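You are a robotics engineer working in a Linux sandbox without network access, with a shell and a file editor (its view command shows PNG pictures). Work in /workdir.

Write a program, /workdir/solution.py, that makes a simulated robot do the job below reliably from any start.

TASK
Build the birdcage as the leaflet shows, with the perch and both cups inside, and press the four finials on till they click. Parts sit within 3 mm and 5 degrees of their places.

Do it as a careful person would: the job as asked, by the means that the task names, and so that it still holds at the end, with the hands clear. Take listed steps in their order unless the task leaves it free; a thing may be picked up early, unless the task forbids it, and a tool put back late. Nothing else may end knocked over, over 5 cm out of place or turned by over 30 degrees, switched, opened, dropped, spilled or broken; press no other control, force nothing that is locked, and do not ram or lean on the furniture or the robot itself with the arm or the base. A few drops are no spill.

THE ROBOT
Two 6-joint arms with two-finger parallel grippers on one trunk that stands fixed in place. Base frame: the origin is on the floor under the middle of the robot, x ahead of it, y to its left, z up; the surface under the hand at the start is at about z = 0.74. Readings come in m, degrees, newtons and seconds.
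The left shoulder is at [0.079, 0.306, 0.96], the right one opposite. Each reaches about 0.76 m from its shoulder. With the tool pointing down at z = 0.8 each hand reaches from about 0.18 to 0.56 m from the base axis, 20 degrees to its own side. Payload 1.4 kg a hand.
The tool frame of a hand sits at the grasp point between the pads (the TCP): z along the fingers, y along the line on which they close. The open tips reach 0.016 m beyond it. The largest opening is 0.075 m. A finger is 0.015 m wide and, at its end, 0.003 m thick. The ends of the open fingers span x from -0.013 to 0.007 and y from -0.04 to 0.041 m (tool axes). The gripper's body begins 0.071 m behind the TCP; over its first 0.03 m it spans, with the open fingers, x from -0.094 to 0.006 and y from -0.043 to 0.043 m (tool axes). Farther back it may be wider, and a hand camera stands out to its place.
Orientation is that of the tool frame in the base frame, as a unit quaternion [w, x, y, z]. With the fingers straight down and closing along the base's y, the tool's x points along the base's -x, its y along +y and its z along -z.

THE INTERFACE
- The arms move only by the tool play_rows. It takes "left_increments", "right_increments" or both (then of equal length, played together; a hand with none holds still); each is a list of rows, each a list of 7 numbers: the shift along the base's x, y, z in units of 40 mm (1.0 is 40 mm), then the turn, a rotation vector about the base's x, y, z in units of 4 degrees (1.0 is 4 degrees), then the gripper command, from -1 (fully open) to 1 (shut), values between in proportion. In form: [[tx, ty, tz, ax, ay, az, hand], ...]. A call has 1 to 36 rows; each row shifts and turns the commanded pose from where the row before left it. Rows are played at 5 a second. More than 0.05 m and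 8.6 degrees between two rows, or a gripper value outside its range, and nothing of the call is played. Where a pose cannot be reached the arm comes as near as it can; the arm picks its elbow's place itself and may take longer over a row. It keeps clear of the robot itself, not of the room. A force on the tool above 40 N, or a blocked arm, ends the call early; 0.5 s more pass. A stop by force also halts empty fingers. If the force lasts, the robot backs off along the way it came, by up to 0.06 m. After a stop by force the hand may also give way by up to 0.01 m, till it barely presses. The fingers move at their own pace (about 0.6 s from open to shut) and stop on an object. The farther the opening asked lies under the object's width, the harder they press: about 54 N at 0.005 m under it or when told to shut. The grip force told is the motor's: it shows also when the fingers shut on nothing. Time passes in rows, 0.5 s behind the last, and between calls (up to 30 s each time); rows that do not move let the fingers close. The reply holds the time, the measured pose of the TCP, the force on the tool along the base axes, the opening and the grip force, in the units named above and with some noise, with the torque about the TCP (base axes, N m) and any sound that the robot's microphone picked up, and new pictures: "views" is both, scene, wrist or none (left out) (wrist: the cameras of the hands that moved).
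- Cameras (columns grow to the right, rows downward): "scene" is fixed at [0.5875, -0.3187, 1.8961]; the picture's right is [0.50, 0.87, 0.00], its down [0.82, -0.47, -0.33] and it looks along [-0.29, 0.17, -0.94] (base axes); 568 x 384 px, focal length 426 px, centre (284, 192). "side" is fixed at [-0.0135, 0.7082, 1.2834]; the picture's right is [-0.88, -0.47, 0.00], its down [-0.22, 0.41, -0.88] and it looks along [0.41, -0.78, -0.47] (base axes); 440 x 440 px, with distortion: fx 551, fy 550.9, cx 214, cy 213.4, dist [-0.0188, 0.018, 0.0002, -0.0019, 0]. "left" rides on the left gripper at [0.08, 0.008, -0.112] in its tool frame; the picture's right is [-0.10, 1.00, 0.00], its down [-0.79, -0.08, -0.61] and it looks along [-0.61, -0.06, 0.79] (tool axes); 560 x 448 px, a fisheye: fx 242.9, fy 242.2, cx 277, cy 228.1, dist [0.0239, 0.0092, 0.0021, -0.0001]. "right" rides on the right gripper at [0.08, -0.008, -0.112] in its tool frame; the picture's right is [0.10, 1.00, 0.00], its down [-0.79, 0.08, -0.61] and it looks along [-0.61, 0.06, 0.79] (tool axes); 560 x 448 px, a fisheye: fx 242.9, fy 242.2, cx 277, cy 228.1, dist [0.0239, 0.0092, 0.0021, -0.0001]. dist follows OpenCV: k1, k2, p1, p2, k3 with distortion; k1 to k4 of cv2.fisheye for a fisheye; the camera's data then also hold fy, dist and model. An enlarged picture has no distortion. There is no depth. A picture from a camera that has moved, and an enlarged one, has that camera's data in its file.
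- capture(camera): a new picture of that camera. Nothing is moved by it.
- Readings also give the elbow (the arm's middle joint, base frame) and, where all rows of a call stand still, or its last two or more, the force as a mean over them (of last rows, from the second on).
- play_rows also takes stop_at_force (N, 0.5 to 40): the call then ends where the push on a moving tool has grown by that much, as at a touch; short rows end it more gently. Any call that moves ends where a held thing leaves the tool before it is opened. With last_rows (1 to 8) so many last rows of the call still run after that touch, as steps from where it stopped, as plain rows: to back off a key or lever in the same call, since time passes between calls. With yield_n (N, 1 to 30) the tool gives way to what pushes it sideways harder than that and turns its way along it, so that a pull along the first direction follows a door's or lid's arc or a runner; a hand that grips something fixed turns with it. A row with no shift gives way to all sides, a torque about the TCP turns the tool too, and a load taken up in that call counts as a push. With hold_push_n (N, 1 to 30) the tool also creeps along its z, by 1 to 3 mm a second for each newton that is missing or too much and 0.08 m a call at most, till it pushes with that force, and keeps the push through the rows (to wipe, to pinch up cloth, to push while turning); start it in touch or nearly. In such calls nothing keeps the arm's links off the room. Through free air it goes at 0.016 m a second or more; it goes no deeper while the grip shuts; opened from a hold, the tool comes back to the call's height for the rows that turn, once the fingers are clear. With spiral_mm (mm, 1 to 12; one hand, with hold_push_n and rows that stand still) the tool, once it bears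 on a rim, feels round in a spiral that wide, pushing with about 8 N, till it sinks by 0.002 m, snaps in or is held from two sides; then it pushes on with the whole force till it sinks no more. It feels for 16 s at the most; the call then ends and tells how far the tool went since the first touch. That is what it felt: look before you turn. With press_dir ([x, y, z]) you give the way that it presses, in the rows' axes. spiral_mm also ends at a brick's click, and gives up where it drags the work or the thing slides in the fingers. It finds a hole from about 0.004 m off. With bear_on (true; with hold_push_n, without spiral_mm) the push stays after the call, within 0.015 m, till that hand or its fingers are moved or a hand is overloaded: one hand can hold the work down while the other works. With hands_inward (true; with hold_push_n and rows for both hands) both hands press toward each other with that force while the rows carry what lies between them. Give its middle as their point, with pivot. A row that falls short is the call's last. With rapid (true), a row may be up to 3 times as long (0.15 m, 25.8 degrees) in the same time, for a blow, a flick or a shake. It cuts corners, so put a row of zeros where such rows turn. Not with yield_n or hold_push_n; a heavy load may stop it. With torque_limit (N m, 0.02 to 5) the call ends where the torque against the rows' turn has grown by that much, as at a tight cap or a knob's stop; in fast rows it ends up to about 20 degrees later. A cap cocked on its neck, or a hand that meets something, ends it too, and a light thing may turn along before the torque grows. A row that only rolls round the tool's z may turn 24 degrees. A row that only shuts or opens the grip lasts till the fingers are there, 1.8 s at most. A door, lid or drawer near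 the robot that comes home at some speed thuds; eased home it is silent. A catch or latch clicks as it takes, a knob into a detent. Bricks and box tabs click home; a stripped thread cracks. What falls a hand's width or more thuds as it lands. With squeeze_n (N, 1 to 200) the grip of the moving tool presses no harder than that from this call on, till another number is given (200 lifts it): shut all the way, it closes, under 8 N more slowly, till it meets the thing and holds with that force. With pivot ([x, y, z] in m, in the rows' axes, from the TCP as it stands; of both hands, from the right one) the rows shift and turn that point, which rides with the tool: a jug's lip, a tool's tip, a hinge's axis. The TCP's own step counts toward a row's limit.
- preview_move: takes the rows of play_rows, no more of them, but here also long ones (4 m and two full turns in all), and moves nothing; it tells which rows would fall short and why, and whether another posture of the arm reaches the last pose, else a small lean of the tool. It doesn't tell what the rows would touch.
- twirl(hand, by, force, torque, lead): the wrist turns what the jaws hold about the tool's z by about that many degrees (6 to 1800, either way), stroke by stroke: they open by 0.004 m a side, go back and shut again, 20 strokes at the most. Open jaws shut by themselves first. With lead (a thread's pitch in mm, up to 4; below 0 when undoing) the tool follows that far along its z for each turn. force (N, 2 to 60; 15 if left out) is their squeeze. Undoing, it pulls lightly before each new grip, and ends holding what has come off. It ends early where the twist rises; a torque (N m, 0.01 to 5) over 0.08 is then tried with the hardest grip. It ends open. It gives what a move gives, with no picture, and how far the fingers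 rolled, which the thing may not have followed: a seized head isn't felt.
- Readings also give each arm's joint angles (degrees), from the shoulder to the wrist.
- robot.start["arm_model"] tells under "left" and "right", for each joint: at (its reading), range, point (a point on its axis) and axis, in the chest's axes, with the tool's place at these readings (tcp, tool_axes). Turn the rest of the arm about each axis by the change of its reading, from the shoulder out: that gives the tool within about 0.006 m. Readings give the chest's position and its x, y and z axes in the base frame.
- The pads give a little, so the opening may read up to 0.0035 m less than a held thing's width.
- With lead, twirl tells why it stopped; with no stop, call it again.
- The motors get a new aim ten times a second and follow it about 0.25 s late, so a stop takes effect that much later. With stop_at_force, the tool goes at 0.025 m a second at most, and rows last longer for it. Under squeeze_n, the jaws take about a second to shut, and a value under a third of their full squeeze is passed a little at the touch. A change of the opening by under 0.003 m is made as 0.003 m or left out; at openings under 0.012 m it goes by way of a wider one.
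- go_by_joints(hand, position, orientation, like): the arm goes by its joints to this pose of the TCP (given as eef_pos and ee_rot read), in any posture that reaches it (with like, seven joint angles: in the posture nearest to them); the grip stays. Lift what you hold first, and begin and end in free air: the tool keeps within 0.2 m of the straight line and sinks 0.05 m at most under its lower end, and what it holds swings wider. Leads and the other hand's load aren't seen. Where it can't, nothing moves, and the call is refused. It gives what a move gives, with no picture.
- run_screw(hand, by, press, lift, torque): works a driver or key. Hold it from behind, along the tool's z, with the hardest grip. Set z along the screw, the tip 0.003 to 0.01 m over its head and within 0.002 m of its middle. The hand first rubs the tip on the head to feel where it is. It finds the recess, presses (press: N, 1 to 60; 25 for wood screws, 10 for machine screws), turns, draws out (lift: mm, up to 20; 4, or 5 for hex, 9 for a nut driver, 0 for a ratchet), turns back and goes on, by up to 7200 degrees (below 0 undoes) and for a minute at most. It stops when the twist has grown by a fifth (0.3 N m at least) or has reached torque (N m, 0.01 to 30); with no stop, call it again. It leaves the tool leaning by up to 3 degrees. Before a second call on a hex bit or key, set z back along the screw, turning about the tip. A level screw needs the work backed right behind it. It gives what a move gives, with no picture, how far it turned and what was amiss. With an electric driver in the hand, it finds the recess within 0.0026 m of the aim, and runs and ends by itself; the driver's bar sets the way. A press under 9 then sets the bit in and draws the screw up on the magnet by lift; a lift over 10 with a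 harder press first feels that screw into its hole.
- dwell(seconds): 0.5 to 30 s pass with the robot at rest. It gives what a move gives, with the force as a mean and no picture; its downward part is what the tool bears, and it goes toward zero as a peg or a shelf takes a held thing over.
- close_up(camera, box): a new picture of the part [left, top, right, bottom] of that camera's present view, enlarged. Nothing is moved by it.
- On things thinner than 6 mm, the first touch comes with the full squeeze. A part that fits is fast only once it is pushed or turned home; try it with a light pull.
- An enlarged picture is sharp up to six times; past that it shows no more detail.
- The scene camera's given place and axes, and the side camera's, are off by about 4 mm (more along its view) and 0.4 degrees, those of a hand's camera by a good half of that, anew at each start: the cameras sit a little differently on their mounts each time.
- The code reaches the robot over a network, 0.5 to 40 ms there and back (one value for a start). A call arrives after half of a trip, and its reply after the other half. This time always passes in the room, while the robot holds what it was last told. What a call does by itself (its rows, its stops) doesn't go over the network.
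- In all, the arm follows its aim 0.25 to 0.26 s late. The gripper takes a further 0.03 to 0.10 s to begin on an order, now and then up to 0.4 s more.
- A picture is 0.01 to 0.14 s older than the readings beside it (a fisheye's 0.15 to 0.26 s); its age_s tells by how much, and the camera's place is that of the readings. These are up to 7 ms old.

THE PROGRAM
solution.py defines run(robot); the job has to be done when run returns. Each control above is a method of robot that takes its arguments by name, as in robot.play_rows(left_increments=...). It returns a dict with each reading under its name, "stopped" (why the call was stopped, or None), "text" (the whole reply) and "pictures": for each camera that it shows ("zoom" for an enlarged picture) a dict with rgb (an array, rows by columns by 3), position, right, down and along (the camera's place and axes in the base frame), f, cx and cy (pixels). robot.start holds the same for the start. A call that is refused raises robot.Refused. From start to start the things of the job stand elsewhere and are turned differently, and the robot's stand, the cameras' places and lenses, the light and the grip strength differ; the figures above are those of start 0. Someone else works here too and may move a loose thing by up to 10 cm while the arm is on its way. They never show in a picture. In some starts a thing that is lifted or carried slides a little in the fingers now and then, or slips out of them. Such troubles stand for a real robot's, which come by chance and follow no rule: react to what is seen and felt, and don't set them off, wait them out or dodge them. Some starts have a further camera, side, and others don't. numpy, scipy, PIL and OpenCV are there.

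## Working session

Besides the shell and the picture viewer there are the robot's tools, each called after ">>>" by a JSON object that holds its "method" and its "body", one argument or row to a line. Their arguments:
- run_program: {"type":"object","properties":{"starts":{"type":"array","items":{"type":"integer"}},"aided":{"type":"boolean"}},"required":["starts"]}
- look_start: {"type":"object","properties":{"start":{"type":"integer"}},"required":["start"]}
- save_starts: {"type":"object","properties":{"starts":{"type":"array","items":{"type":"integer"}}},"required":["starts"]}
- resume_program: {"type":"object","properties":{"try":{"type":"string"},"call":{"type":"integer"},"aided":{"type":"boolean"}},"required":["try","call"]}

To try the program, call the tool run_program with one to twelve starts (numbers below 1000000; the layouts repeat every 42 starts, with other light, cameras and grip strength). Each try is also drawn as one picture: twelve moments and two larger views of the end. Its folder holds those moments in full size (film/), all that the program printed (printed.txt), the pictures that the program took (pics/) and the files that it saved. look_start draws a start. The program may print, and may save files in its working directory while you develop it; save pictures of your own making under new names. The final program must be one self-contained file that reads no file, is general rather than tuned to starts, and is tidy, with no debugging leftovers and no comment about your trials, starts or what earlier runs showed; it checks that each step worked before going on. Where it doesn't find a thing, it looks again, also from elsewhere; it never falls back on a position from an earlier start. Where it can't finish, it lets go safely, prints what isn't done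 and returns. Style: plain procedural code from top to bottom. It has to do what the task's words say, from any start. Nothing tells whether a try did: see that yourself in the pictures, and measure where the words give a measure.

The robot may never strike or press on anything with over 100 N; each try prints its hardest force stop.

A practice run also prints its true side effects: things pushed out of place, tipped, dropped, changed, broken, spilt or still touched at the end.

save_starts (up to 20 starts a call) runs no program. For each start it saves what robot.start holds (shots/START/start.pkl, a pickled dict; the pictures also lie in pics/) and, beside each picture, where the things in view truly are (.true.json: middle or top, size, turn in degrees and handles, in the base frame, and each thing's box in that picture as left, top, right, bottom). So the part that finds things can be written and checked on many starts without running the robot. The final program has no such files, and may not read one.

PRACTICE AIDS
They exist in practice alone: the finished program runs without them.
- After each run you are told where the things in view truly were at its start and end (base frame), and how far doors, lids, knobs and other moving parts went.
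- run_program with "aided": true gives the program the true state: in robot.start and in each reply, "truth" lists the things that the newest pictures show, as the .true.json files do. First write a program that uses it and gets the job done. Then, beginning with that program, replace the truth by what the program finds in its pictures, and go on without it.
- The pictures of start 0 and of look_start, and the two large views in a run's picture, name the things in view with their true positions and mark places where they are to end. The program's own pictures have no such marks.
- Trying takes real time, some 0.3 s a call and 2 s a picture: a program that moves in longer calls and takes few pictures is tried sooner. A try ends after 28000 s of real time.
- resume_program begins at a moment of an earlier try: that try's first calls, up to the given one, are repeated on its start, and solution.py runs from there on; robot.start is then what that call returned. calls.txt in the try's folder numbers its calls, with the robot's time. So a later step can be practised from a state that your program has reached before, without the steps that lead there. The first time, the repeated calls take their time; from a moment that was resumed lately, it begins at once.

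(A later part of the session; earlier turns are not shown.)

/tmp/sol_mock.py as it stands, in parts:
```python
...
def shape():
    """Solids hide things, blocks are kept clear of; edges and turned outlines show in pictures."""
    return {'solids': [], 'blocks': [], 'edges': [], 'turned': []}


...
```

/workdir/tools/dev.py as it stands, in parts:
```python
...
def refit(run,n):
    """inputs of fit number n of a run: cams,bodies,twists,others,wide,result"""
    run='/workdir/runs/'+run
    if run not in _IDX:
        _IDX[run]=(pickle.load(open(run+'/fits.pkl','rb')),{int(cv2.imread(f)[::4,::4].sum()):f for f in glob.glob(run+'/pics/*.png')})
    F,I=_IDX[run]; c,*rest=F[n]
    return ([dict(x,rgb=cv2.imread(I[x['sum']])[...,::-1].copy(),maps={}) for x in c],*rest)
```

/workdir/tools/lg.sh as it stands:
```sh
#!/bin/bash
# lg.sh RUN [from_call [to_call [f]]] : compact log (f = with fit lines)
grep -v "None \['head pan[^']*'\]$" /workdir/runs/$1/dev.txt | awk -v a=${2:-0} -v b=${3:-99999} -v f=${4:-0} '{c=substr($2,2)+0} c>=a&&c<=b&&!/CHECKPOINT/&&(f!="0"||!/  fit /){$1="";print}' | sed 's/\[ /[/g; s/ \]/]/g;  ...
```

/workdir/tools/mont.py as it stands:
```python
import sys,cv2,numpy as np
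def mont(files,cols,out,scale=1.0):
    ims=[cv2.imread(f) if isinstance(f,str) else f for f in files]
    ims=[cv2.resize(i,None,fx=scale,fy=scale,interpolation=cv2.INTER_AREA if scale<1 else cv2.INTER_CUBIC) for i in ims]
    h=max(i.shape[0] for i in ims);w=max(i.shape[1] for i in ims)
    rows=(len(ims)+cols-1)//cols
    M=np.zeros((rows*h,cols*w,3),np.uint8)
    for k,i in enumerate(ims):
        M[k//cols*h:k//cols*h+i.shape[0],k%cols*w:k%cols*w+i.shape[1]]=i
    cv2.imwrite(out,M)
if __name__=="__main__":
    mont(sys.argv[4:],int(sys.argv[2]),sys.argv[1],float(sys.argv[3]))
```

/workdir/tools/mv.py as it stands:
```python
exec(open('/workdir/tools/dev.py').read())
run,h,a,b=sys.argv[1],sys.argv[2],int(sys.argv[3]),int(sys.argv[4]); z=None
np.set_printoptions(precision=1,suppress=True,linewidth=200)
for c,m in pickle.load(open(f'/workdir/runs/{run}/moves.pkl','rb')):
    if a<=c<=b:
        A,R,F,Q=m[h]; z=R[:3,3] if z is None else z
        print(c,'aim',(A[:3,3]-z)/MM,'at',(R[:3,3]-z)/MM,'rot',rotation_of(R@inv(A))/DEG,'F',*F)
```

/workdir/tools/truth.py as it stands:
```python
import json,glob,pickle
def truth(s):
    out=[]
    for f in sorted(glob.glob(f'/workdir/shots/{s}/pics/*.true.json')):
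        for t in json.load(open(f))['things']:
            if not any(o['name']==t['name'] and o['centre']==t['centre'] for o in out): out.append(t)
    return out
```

```bash
cd /workdir; W=150 tools/lg.sh 017_start20 | tail -n 110
```

```text
#353 TAKE post 2 left 3.63 [12 39 77 59 24 -75]>[-33 26 97 38 -17 40] to [403 49 764]/106
#360 held .019 [-1.5 .2 -.9]
#365 miss [-1.48 1.63 0] [-1.5 1.6 5.7] [.6 0 0] F [.4 -.3 1]
#369 miss [-.2 1.24 0] [-0 .4 -1.3] [.3 -.1 -0] F [2.2 -.7 10.3]
#372 IN [2.1 -1.4 -6.1] [0 -.1 -0] F [-.3 -.7 -.3]
#377 LETGO post 2 [1.9 -2.7 -2.1] [-.3 -.1 -.1] [1.8 -.8 14.1]
#381 SITS post 2
#381 TAKE post 3 left 3.96 [9 43 71 47 -3 10]>[-12 8 121 42 -19 63] to [354 223 764]/-164
#389 held .0194 [3.4 -.1 -2.6]
#394 miss [-2.57 .32 0] [-2.6 .3 7] [.5 -.1 0] F [0 .5 .2]
#398 IN [1.2 -.3 -6.2] [-.2 -.1 .1] F [-.5 -.8 .6]
#403 LETGO post 3 [1.2 -.2 -1.1] [-.2 -.1 .1] [2.7 .1 8.3]
#407 SITS post 3
#407 TAKE post 4 left 3.96 [14 46 66 50 -5 16]>[-37 -16 143 41 14 -49] to [231 188 764]/-74
#416 held .019 [.5 -.1 -1.4]
#421 miss [-2.61 .29 0] [-2.6 .3 6.7] [.3 .2 0] F [0 .6 .7]
#426 IN [.6 .1 -7.1] [.2 .2 .1] F [-.3 .3 .6]
#432 LETGO post 4 [.7 1.5 .4] [.5 .2 .2] [-1.6 .6 10.7]
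#436 SITS post 4
#436 TAKE long panel left 3.49 [-11 35 87 40 3 -8]>[-44 -2 130 35 -11 31] to [255 101 764]/-74
#443 held .0068 [2.6 -1.5 -1.2]
#448 miss [-2.18 4.8 0] ['post 1'] [-2 3.8 23.8] [1.1 .3 -0] F [-.8 1.8 -1.4]
#458 IN [1 .1 -6] [.2 .2 0] F [.7 -.4 .2]
#460 miss [-.53 -1.88 0] ['post 4'] [-.5 -1.9 1.4] [-.7 -.3 .1] F [.7 -.4 .2]
#463 IN [.6 .2 -7] [-.1 .2 .1] F [.2 -.1 0]
#470 LETGO long panel [1.7 -3.1 -2.7] [-.6 0 -.1] [-1 -.5 13.1]
#474 SITS long panel
#474 TAKE short panel 1 left 3.16 [-5 21 115 5 2 -2]>[-53 19 109 36 35 -62] to [342 32 764]/16
#482 held .0071 [-.2 .4 -1.7]
#487 miss [-1.4 -.51 0] ['post 2'] [-1.1 -.4 26.3] [-.1 -.1 -.1] F [-2.4 1.7 -2]
#496 IN [-.2 .9 -8.2] [.1 .1 .1] F [.6 -1.8 .5]
#498 miss [-1.06 1.09 0] ['post 1'] [-1.1 1 .5] [.5 -.1 .5] F [.6 -1.8 .5]
#501 IN [.5 -.7 -7.4] [0 .1 .1] F [.4 -.6 .3]
#507 LETGO short panel 1 [-.2 -1.4 -1.2] [-.4 .1 -.4] [-4.2 -2.7 12.6]
#511 SITS short panel 1
#511 TAKE short panel 2 left 3.57 [1 22 115 5 -1 3]>[-35 -17 148 23 29 -42] to [293 205 764]/16
#519 held .0071 [-.2 -.9 -1.8]
#524 miss [-1.87 .8 0] ['post 3'] [-1.9 .8 25.2] [.2 .6 .1] F [-1.7 .5 -1]
#532 IN [-.6 -0 -7.2] [-.2 .1 -.1] F [1.2 -2.1 .6]
#534 miss [-.74 .98 0] ['post 4'] [-.8 1 2.2] [.2 .1 -.1] F [1.2 -2.1 .6]
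#537 IN [.2 -.2 -7.3] [-0 .1 -.1] F [.4 -1.4 1.4]
#542 miss [6.3 1.83 0] [6.3 1.8 13.2] [-.1 -.1 -.3] F [-.7 1.8 -4.3]
#548 miss [8.38 1.74 0] [8.4 1.7 10.8] [-0 -1.1 -.8] F [-.1 1.1 -3]
#554 miss [12.1 2.82 0] [12.1 2.8 8.7] [.2 -1.2 -1.3] F [1.3 -.3 -3.5]
#557 LETGO short panel 2 [12.3 2.8 5.6] [.5 -1.2 -.2] [-2.8 -.5 9.8]
#561 SITS short panel 2
#561 TAKE door panel left 3.61 [-18 27 104 17 10 -13]>[-19 8 123 26 -28 48] to [374 141 764]/-71
#568 held .0071 [1.5 -.2 -1]
#573 miss [-1.73 -.1 0] ['post 2'] [-1.7 -.1 26.9] [0 -.2 -.8] F [-1.1 .7 -1.2]
#582 IN [.6 -.7 -7.7] [0 .1 -.4] F [1.3 -.3 -.6]
#584 miss [.65 -2.86 -0] ['post 3'] [.6 -2.9 -.6] [-.8 .4 .2] F [1.3 -.3 -.6]
#587 IN [-.3 .1 -7.2] [-.3 .3 .1] F [1.4 -.3 .1]
#594 LETGO door panel [-3.7 -5.3 -4.3] [-1.3 1.3 1.8] [-3.4 1.3 12.3]
#598 SITS door panel
#598 TAKE roof right 3.83 [-4 31 107 36 -27 71]>[57 29 73 51 5 -5] to [311 121 894]/-71
#608 held .0248 [-.8 -.3 -2.6]
#611 SLID roof [-.1 .1 -2] [.2 -0 -6.3]
#614 miss [-.34 -3.53 0] [-.3 -3.5 7.7] [-.2 -.2 -.6] F [-.8 -.3 -.3]
#619 miss [2.86 6.18 -0] [2.9 6.2 -1.3] [.6 -.4 -.9] F [1.8 2.4 7.8]
#623 miss [-2.21 -.47 -0] [-2.2 -.5 -2] [.6 .1 1] F [.9 .9 7.2]
#626 miss [-1.59 -1.81 -0] [-1.6 -1.8 -2.6] [.7 .1 .5] F [.6 .6 7.9]
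#630 miss [-.72 -.54 -0] [-.7 -.5 -2.6] [1.3 -.4 .8] F [.4 .2 8.1]
#634 miss [-.26 -1.06 -0] [-.3 -1.1 -2.7] [1.6 -.7 .7] F [1.4 1.5 8.2]
#638 miss [1.91 -2.65 -0] [1.9 -2.7 -1.7] [1.4 -.6 .3] F [-3.7 -4.8 4.4]
#641 miss [3.91 -.3 -0] [3.9 -.3 -3.4] [1.8 -.2 .8] F [.9 1 9.8]
#645 miss [-2.58 -1.43 -0] [-2.6 -1.4 -.9] [1.1 .1 .2] F [1.5 1.2 8.3]
#649 miss [1 -.98 -0] [1 -1 -5.5] [3.1 -.2 1.6] F [.8 .5 8.5]
#651 IN [-2 1.1 -5] [1.9 .5 .4] F [1.9 1.9 6.7]
#654 miss [-5.81 -.07 0] [-5.8 -.1 20] [-.2 1.1 -.7] F [-1 -2.4 1]
#657 !! play_rows stopped in row 4 (right hand): the force on the tool changed by as much as was asked; the commanded pose now lies on the row's line
#662 SLID roof [-6.3 -10.1 4.6] [-7.6 5.5 -1.5]
#662 miss [-1.52 6.44 0] [-1.5 6.4 21.7] [-.6 2.5 -1.1] F [-1.4 -2.7 .3]
#667 miss [-1.3 7.44 0] [-1.3 7.4 20.6] [-.3 2.3 -1.4] F [-1.9 -2.8 3.2]
#672 SLID roof [-4.5 -6.8 1.4] [-5.5 4.4 -1.6]
#672 miss [-2.69 8.38 0] [-2.7 8.4 22] [.2 2.7 -1.1] F [-1.2 -.8 2.2]
#673 TROUBLE the roof does not go home
#678 SLID roof [2.4 -1.1 -2.7] [-3.9 -1.7 -1.2]
#681 TROUBLE the floor is not where it was
#698 TROUBLE the floor is not where it was
#715 miss [.3 -3.57 0] [.3 -3.6 3.6] [-.6 1 .1] F [1.1 2 -.4]
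#719 IN [1.7 2.9 -4.7] [.6 -.3 .4] F [1.5 1 3.2]
#725 miss [-.34 3.06 0] [-.3 3.1 13.2] [-.4 .9 1.4] F [-1.5 -2.6 -.8]
#732 miss [2.46 2.16 0] [2.5 2.2 9.7] [1.7 -.9 .9] F [-2.2 -2.7 -.6]
#739 miss [1.14 3.79 0] [1.1 3.8 10.9] [2.1 -1 1.4] F [-2.5 -1.2 .9]
#745 miss [1.71 2.79 0] [1.7 2.8 10.4] [2 -1.2 1.1] F [-1.2 -1.8 0]
#746 TROUBLE the roof does not go home
#751 LETGO roof [7.5 -2.7 6.7] [-1.2 -1.4 -.6] [-2.7 .8 6.7]
#755 TAKE roof right 3.83 [-4 37 96 50 -29 90]>[59 29 73 50 -3 9] to [303 121 894]/-71
#764 held .0248 [-.1 .5 -1.6]
#770 miss [-2.14 -.94 0] [-2.1 -.9 3.9] [-.4 .7 .4] F [1.5 2.7 .2]
#775 miss [2.01 3.96 -0] [2 4 -.4] [-.4 1 -.8] F [.6 2.8 7.4]
#779 miss [.34 1.51 -0] [.3 1.5 -.5] [1.4 -.4 .1] F [1.1 2.5 8.7]
#783 miss [-2.62 -2.59 -0] [-2.6 -2.6 -.9] [.4 .5 .3] F [1.2 .6 7.1]
#787 SLID roof [-5.5 -5.5 .8] [-4.7 5.1 -.9]
#787 miss [.45 -1.9 -0] [.5 -1.9 -.4] [-.2 1.1 -.4] F [.1 -.7 6.4]
#791 miss [.42 -1.65 -0] [.4 -1.6 -.6] [.2 .9 -.1] F [1.2 -.2 7.6]
#795 TROUBLE the floor is not where it was
#813 miss [-.42 -3.64 0] [-.4 -3.6 5.6] [-.5 .6 -1.2] F [-1.6 -2.7 -1.8]
#818 TROUBLE the floor is not where it was
#836 miss [-.45 -2.61 0] [-.5 -2.6 6.4] [-.4 .6 -.7] F [.4 .2 -.4]
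#841 miss [1.49 5.58 -0] [1.5 5.6 -.4] [-0 .9 -.1] F [-.4 .5 5.6]
#846 SLID roof [-5.9 -5.2 1.2] [-4.9 4.6 0]
#846 miss [-1.59 -.87 0] [-1.6 -.9 0] [-.4 1.1 -.4] F [.3 .5 5.4]
#851 miss [-2.3 -1.53 -0] [-2.3 -1.5 -.3] [.4 .7 .4] F [-1.3 -.7 7]
#856 SLID roof [-6 -7.5 .5] [-6.4 5.4 -0]
#856 miss [-1.9 -3.51 0] [-1.9 -3.5 .2] [-.3 1.2 .4] F [-.6 -1.3 5.4]
#861 TROUBLE the floor is not where it was
#861 TROUBLE the floor is not where it was
#869 LETGO roof [4.9 -2.6 -1.8] [-1.1 -.6 .1] [1.2 .7 4.3]
#873 cpu 355.518951336
```

```bash
cd /workdir; W=150 tools/lg.sh 017_start20 519 620 1 | grep -v "locate<see " | head -70; python3 tools/mv.py 017_start20 left 532 558 | head -40
```

```text
#519 held .0071 [-.2 -.9 -1.8]
#521 fit 346 locate<see_cage ['floor'] x1 share .69 n 1021 [-1.7 2.5 -2] [.1 .2 .1]
#521 fit 347 see_load<see_load ['short panel'] x1 share .85 n 121 [-1.4 -.9 -.7] [-.4 .4 -.3]
#524 fit 348 locate<see_cage ['floor'] x2 share .70 n 1136 [0 .4 .8] [0 .1 -.1]
#524 fit 349 see_load<see_load ['short panel'] x2 share .81 n 178 [-3.3 -1.2 -.3] [-.5 1.1 -.4]
#524 fit 350 miss<g ['post'] x2 share .71 n 145 [0 -0 0] [-0 -0 -.1]
#524 miss [-1.87 .8 0] ['post 3'] [-1.9 .8 25.2] [.2 .6 .1] F [-1.7 .5 -1]
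#532 IN [-.6 -0 -7.2] [-.2 .1 -.1] F [1.2 -2.1 .6]
#534 fit 351 locate<see_cage ['floor'] x2 share .67 n 1480 [-1 -.4 .1] [-.1 -0 .1]
#534 fit 352 see_load<see_load ['short panel'] x2 share .80 n 161 [-2.9 -.8 -.2] [-.3 1 -.4]
#534 fit 353 miss<g ['post'] x2 share .60 n 98 [-0 -0 .1] [-0 -0 -.1]
#534 miss [-.74 .98 0] ['post 4'] [-.8 1 2.2] [.2 .1 -.1] F [1.2 -2.1 .6]
#537 IN [.2 -.2 -7.3] [-0 .1 -.1] F [.4 -1.4 1.4]
#542 fit 354 locate<see_cage ['floor'] x2 share .41 n 1016 [-1.8 -2.2 .9] [-.3 .3 .2]
#542 fit 355 locate<see_cage ['floor'] x2 share .41 n 1011 [-1.8 -2.2 .9] [-.3 .3 .2]
#542 fit 356 locate<see_cage ['floor'] x2 share .42 n 1015 [.3 -1.5 -.6] [0 -.8 .4]
#542 fit 357 see_load<see_load ['short panel'] x2 share .00 n 0 [0 0 0] [0 -0 0]
#542 fit 358 see_load<see_load ['short panel'] x2 share .00 n 0 [0 0 0] [0 -0 0]
#542 fit 359 see_load<see_load ['short panel'] x2 share .00 n 0 [0 0 0] [0 -0 0]
#542 fit 360 see_load<see_load ['short panel'] x2 share .00 n 0 [0 0 0] [0 -0 0]
#542 miss [6.3 1.83 0] [6.3 1.8 13.2] [-.1 -.1 -.3] F [-.7 1.8 -4.3]
#548 fit 361 locate<see_cage ['floor'] x2 share .40 n 1050 [-2.4 .4 .5] [.1 .1 .8]
#548 fit 362 locate<see_cage ['floor'] x2 share .40 n 1026 [-3.9 -0 -.3] [0 -0 1]
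#548 fit 363 locate<see_cage ['floor'] x2 share .41 n 1034 [-2.6 .4 .7] [0 .1 .8]
#548 fit 364 see_load<see_load ['short panel'] x2 share .00 n 0 [0 0 0] [-0 0 0]
#548 fit 365 see_load<see_load ['short panel'] x2 share .00 n 0 [0 0 0] [-0 0 0]
#548 fit 366 see_load<see_load ['short panel'] x2 share .00 n 0 [0 0 0] [-0 0 0]
#548 fit 367 see_load<see_load ['short panel'] x2 share .00 n 0 [0 0 0] [-0 0 0]
#548 miss [8.38 1.74 0] [8.4 1.7 10.8] [-0 -1.1 -.8] F [-.1 1.1 -3]
#554 fit 368 locate<see_cage ['floor'] x2 share .41 n 994 [-2.9 1.2 .4] [-0 .1 1.3]
#554 fit 369 locate<see_cage ['floor'] x2 share .43 n 981 [-3.5 1.1 .6] [-.1 -0 1.4]
#554 fit 370 locate<see_cage ['floor'] x2 share .44 n 983 [-3.5 1 .9] [-.1 .3 1.3]
#554 fit 371 see_load<see_load ['short panel'] x2 share .00 n 0 [0 0 0] [-0 0 -0]
#554 fit 372 see_load<see_load ['short panel'] x2 share .00 n 0 [0 0 0] [-0 0 -0]
#554 fit 373 see_load<see_load ['short panel'] x2 share .00 n 0 [0 0 0] [-0 0 -0]
#554 fit 374 see_load<see_load ['short panel'] x2 share .00 n 0 [0 0 0] [-0 0 -0]
#554 miss [12.1 2.82 0] [12.1 2.8 8.7] [.2 -1.2 -1.3] F [1.3 -.3 -3.5]
#557 LETGO short panel 2 [12.3 2.8 5.6] [.5 -1.2 -.2] [-2.8 -.5 9.8]
#561 fit 375 locate<see_cage ['floor'] x1 share .46 n 980 [-2.3 -.5 .3] [-0 .1 .7]
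#561 fit 376 check_seat<g ['short panel'] x1 share .58 n 64 [-.3 .9 -.1] [-.1 -0 -1.2]
#561 SITS short panel 2
#561 TAKE door panel left 3.61 [-18 27 104 17 10 -13]>[-19 8 123 26 -28 48] to [374 141 764]/-71
#568 held .0071 [1.5 -.2 -1]
#570 fit 379 locate<see_cage ['floor'] x1 share .52 n 1057 [-6.1 1.9 .7] [.1 .4 .4]
#570 fit 380 see_load<see_load ['door panel'] x1 share .61 n 157 [-1.8 1.3 .5] [.7 .7 -.2]
#570 fit 381 see_load<see_load ['door panel'] x1 share .61 n 155 [-2 1.9 2.1] [.9 .8 -.3]
#570 fit 382 see_load<see_load ['door panel'] x1 share .59 n 160 [-2.2 2.1 5.9] [2.5 1.1 -.1]
#570 fit 383 see_load<see_load ['door panel'] x1 share .57 n 164 [-2 -.2 3.7] [1.3 1.1 .1]
#573 fit 384 locate<see_cage ['floor'] x2 share .52 n 1203 [-.2 -.5 1] [-.1 -0 .1]
#573 fit 385 see_load<see_load ['door panel'] x2 share .49 n 220 [-1.5 1.1 1.1] [.5 .4 -.6]
#573 fit 386 see_load<see_load ['door panel'] x2 share .50 n 213 [-2.6 4.5 1.2] [2.4 1.1 -.5]
#573 fit 387 see_load<see_load ['door panel'] x2 share .54 n 198 [-2.2 1.6 -3.2] [.6 1 -.1]
#573 fit 388 see_load<see_load ['door panel'] x2 share .50 n 200 [-3.3 4.7 3.2] [2.5 1.5 -.2]
#573 fit 389 miss<g ['post'] x2 share .85 n 192 [.1 -0 .1] [-0 -0 0]
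#573 miss [-1.73 -.1 0] ['post 2'] [-1.7 -.1 26.9] [0 -.2 -.8] F [-1.1 .7 -1.2]
#582 IN [.6 -.7 -7.7] [0 .1 -.4] F [1.3 -.3 -.6]
#584 fit 390 locate<see_cage ['floor'] x2 share .52 n 1430 [.4 -.2 .9] [-0 -.3 .2]
#584 fit 391 see_load<see_load ['door panel'] x2 share .67 n 224 [-.2 -2.5 .9] [-.3 .4 .2]
#584 fit 392 miss<g ['post'] x2 share .00 n 0 [0 0 0] [0 0 -0]
#584 miss [.65 -2.86 -0] ['post 3'] [.6 -2.9 -.6] [-.8 .4 .2] F [1.3 -.3 -.6]
#587 IN [-.3 .1 -7.2] [-.3 .3 .1] F [1.4 -.3 .1]
#594 LETGO door panel [-3.7 -5.3 -4.3] [-1.3 1.3 1.8] [-3.4 1.3 12.3]
#598 fit 393 locate<see_cage ['floor'] x1 share .34 n 1383 [1 1.5 .3] [.2 .1 -1]
#598 fit 394 locate<see_cage ['floor'] x1 share .33 n 1383 [1.2 .5 0] [.4 0 -.9]
#598 fit 395 locate<see_cage ['floor'] x1 share .35 n 1369 [.9 2.2 .4] [.1 0 -1]
#598 fit 396 check_seat<g ['door panel'] x1 share .57 n 119 [-.2 -0 0] [-0 .2 .2]
#598 SITS door panel
#598 TAKE roof right 3.83 [-4 31 107 36 -27 71]>[57 29 73 51 5 -5] to [311 121 894]/-71
#608 held .0248 [-.8 -.3 -2.6]
#611 fit 399 see_load<see_load ['roof'] x1 share .27 n 216 [-2.8 -.4 -1.6] [.3 1.7 -.5]
532 aim [-0.2 -1.5  0.4] at [0. 0. 0.] rot [-0.2  0.1 -0.1] F 1.2 -2.1 0.6
535 aim [ 0.5 -1.8 -3.9] at [ 1.3 -0.9 -3.9] rot [ 0.  -0.1 -0.1] F -0.2 -2.2 -0.7
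536 aim [ 0.5 -1.8 -6.5] at [ 0.9 -0.8 -6. ] rot [-0.1 -0.1 -0.2] F -0.2 -0.1 -0.2
537 aim [ 0.5 -1.8 -9.1] at [ 0.4 -0.6 -9.6] rot [-0.   0.1 -0.1] F 0.4 -1.4 1.4
538 aim [-8.7 -2.6 -9. ] at [-7.8 -2.8 -8.7] rot [-0.2  0.3 -0.3] F 1.2 0.8 -1.2
539 aim [ -10.    -3.6 -120.9] at [  -4.8   -3.8 -116.1] rot [-0.  -1.3 -0.2] F -1.0 0.8 9.6
540 aim [ -10.    -3.5 -116.3] at [  -5.7   -3.4 -115.1] rot [-0.1 -0.9  0.1] F -0.7 1.8 -4.3
543 aim [ -13.1   -3.9 -115.4] at [ -11.9   -3.8 -114.8] rot [-0.3  0.   0. ] F 1.2 -1.1 3.8
544 aim [ -13.1   -3.9 -118.5] at [ -10.7   -4.  -115.7] rot [-0.3 -0.4 -0.1] F -1.1 0.0 7.1
545 aim [ -13.1   -4.  -121.7] at [  -8.7   -3.6 -117.7] rot [-0.  -0.9 -0.1] F -1.5 -0.9 8.5
546 aim [ -13.1   -3.9 -117.7] at [  -9.1   -3.9 -116.9] rot [-0.  -0.9  0. ] F -0.1 1.1 -3.0
549 aim [ -14.3   -4.3 -116.7] at [ -13.5   -3.1 -115.9] rot [-0.2 -0.1  0.1] F -0.6 2.0 2.0
550 aim [ -14.3   -4.3 -120. ] at [ -12.    -2.6 -117. ] rot [-0.1 -0.3  0. ] F -1.8 0.0 6.8
551 aim [ -14.4   -4.4 -123.4] at [ -10.    -2.3 -119. ] rot [ 0.1 -1.   0. ] F -2.0 0.3 8.9
552 aim [ -14.3   -4.3 -119.3] at [ -10.1   -2.6 -118.1] rot [-0.  -0.9 -0. ] F 1.3 -0.3 -3.5
555 aim [ -15.2   -4.5 -118.2] at [ -13.1   -2.5 -116.4] rot [ 0.2 -0.4 -0.3] F -0.9 0.7 3.8
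556 aim [ -15.3   -4.6 -121.3] at [ -12.6   -3.4 -117.7] rot [ 0.4 -0.6 -0.4] F -1.5 0.1 6.4
557 aim [ -15.3   -4.6 -124.4] at [ -10.2   -3.2 -120.8] rot [ 0.5 -1.2 -0.2] F -2.8 -0.5 9.8
558 aim [ -15.2   -4.5 -119.9] at [ -11.9   -3.2 -119.1] rot [ 0.4 -0.8 -0.1] F 1.3 1.1 -3.2
```

```bash
cd /workdir; python3 - <<'E'
import cv2,numpy as np
a=[cv2.imread('runs/017_start20/f%04d.jpg'%n) for n in (352,354,375,379)]
cv2.imwrite('/tmp/a.png',np.vstack([a[0],a[1],np.hstack(a[2:])]))
E
```

```text
(no output)
```

View /tmp/a.png

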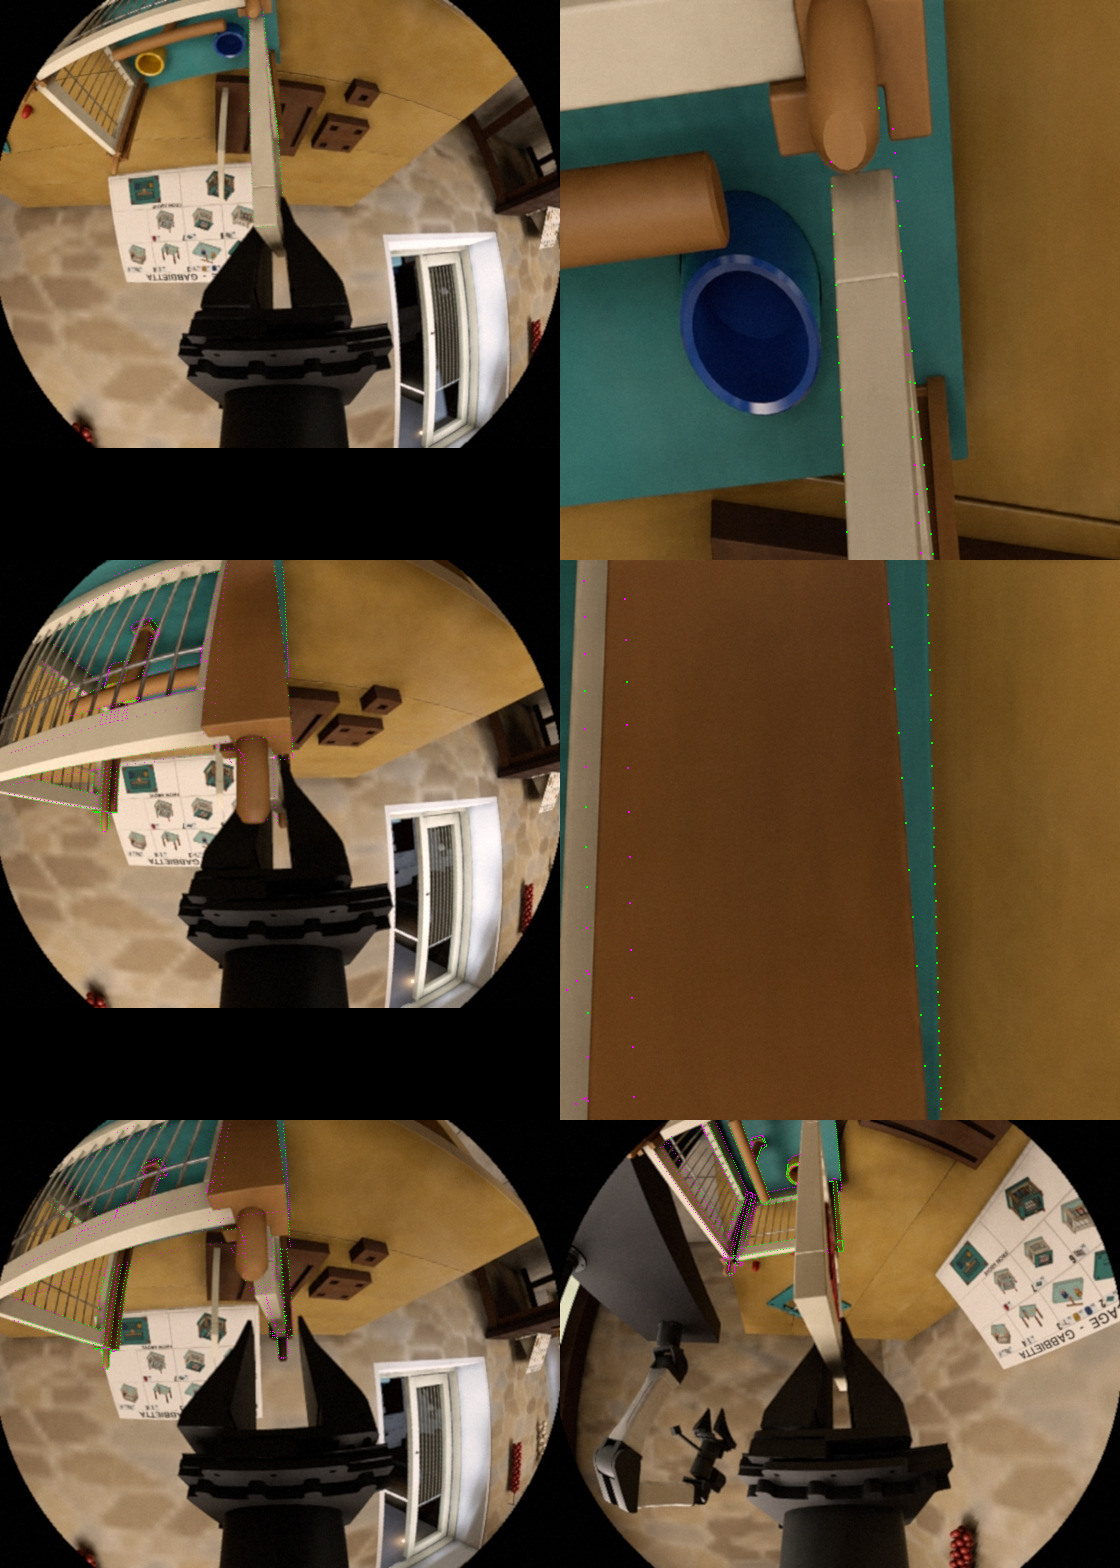

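```bash
cd /workdir; W=150 tools/lg.sh 017_start20 608 626 1 | head -30; python3 - <<'E'
exec(open('/workdir/tools/dev.py').read())
ims=[]
for n in (393,403,407):
    c=refit('017_start20',n)[0][0]; ims.append(cv2.resize(c['rgb'][...,::-1],None,fx=1.5,fy=1.5,interpolation=cv2.INTER_CUBIC))
cv2.imwrite('/tmp/a.png',np.vstack(ims[:2]))
E
ls runs/017_start20 | grep -v "^f0\|^ck"; ls runs/017_start20/film
```

```text
#608 held .0248 [-.8 -.3 -2.6]
#611 fit 399 see_load<see_load ['roof'] x1 share .27 n 216 [-2.8 -.4 -1.6] [.3 1.7 -.5]
#611 fit 400 see_load<see_load ['roof'] x1 share .72 n 217 [-.1 .1 0] [.2 -0 -6.3]
#611 fit 401 see_load<see_load ['roof'] x1 share .71 n 217 [-.1 .1 8] [.2 -.1 -6.3]
#611 fit 402 see_load<see_load ['roof'] x1 share .53 n 231 [-.2 -.9 14] [-3.8 .7 -6.2]
#611 SLID roof [-.1 .1 -2] [.2 -0 -6.3]
#612 fit 403 locate<see_cage ['floor'] x1 share .29 n 1764 [-5.6 2.3 -2.9] [.4 .7 .6]
#612 fit 404 locate<see_cage ['floor'] x1 share .30 n 1762 [-5.2 3.5 -3.8] [.6 .8 -.3]
#612 fit 405 locate<see_cage ['floor'] x1 share .30 n 1751 [-4.7 3.8 -5.4] [.8 .9 .1]
#612 fit 406 see_load<see_load ['roof'] x1 share .85 n 347 [0 -1.4 -2.2] [.8 -.5 .7]
#614 fit 407 locate<see_cage ['floor'] x1 share .32 n 1539 [-.5 .2 0] [-0 0 .3]
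#614 fit 408 locate<see_cage ['floor'] x1 share .30 n 1521 [-.3 -1.8 .3] [0 .1 .6]
#614 fit 409 locate<see_cage ['floor'] x1 share .30 n 1534 [-.2 -.7 -.1] [0 .1 .4]
#614 fit 410 see_load<see_load ['roof'] x1 share .86 n 349 [.3 -.4 .8] [.2 -.1 -0]
#614 miss [-.34 -3.53 0] [-.3 -3.5 7.7] [-.2 -.2 -.6] F [-.8 -.3 -.3]
#619 fit 411 locate<see_cage ['floor'] x1 share .36 n 1430 [.8 -.4 .1] [-0 0 .6]
#619 fit 412 locate<see_cage ['floor'] x1 share .36 n 1458 [.6 -.2 .2] [0 .1 .8]
#619 fit 413 locate<see_cage ['floor'] x1 share .36 n 1459 [.6 -.3 .2] [.1 .1 .8]
#619 fit 414 see_load<see_load ['roof'] x1 share .85 n 350 [-.7 -.5 1] [-.4 .4 -.5]
#619 miss [2.86 6.18 -0] [2.9 6.2 -1.3] [.6 -.4 -.9] F [1.8 2.4 7.8]
#623 fit 415 locate<see_cage ['floor'] x1 share .33 n 1329 [0 1.8 0] [0 -0 -.5]
#623 fit 416 locate<see_cage ['floor'] x1 share .33 n 1330 [-0 1.5 .3] [-0 -0 -.7]
#623 fit 417 locate<see_cage ['floor'] x1 share .33 n 1330 [-.1 1.8 .3] [0 -0 -.6]
#623 fit 418 see_load<see_load ['roof'] x1 share .81 n 351 [-.9 -2.2 1.8] [-1.2 .8 -.3]
#623 miss [-2.21 -.47 -0] [-2.2 -.5 -2] [.6 .1 1] F [.9 .9 7.2]
#626 fit 419 locate<see_cage ['floor'] x1 share .31 n 1389 [-.7 1.1 -.1] [-0 0 -.6]
#626 fit 420 locate<see_cage ['floor'] x1 share .32 n 1385 [-0 .8 .3] [0 0 -.6]
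#626 fit 421 locate<see_cage ['floor'] x1 share .31 n 1397 [-1.1 1.6 -0] [.1 -.1 -.6]
#626 fit 422 see_load<see_load ['roof'] x1 share .79 n 350 [-1.8 -3 .9] [-1.9 1.3 -.5]
#626 miss [-1.59 -1.81 -0] [-1.6 -1.8 -2.6] [.7 .1 .5] F [.6 .6 7.9]
calls.txt
dev.txt
film
film.png
fits.pkl
moves.pkl
pics
printed.txt
solution.py
state.pkl
00_0s.png
01_48s.png
02_104s.png
03_172s.png
04_273s.png
05_352s.png
06_544s.png
07_715s.png
08_883s.png
09_1001s.png
10_1168s.png
11_1332s.png
```

View /tmp/a.png

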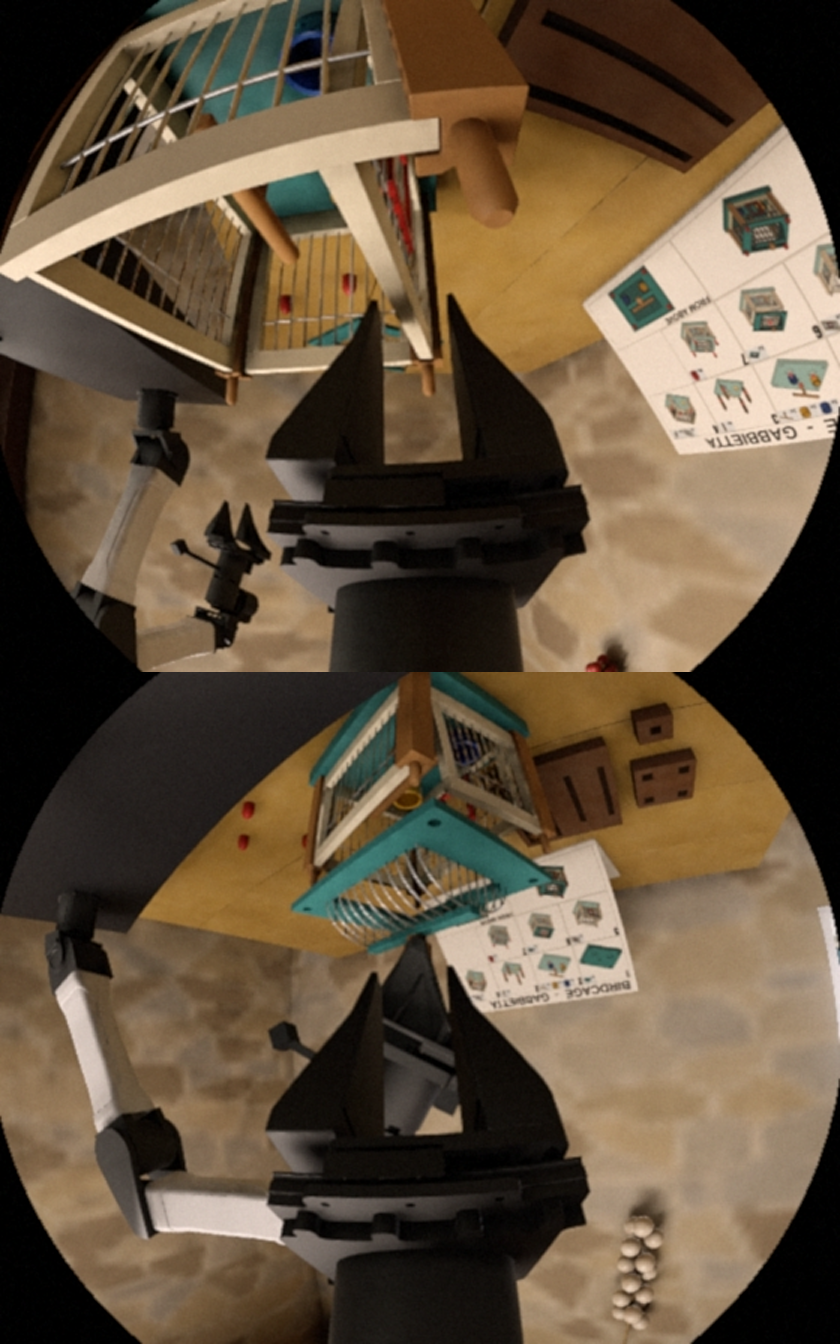

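```bash
cd /workdir; grep -n "LETGO short panel 2\|LETGO door\|TAKE short panel 2\|TAKE roof" runs/017_start20/dev.txt | cut -c1-50; python3 - <<'E'
exec(open('/workdir/tools/dev.py').read())
ims=[]
for n in (346,348,384,390):
    c=refit('017_start20',n)[0]; ims.append(np.hstack([cv2.copyMakeBorder(x['rgb'][...,::-1],0,560-x['rgb'].shape[0],0,0,0) for x in c]))
cv2.imwrite('/tmp/a.png',np.vstack(ims[1:]))
print(cv2.imread('runs/017_start20/film/08_883s.png').shape)
E
```

```text
488: 699.1 #511 TAKE short panel 2 left 3.57 [  1.
528: 759.9 #557 LETGO short panel 2 [12.3  2.8  5.
556: 806.3 #594 LETGO door panel [-3.7 -5.3 -4.3] 
564: 810.1 #598 TAKE roof right 3.83 [ -4.  31. 10
737:1096.8 #755 TAKE roof right 3.83 [ -4.  37.  9
(400, 640, 3)
```

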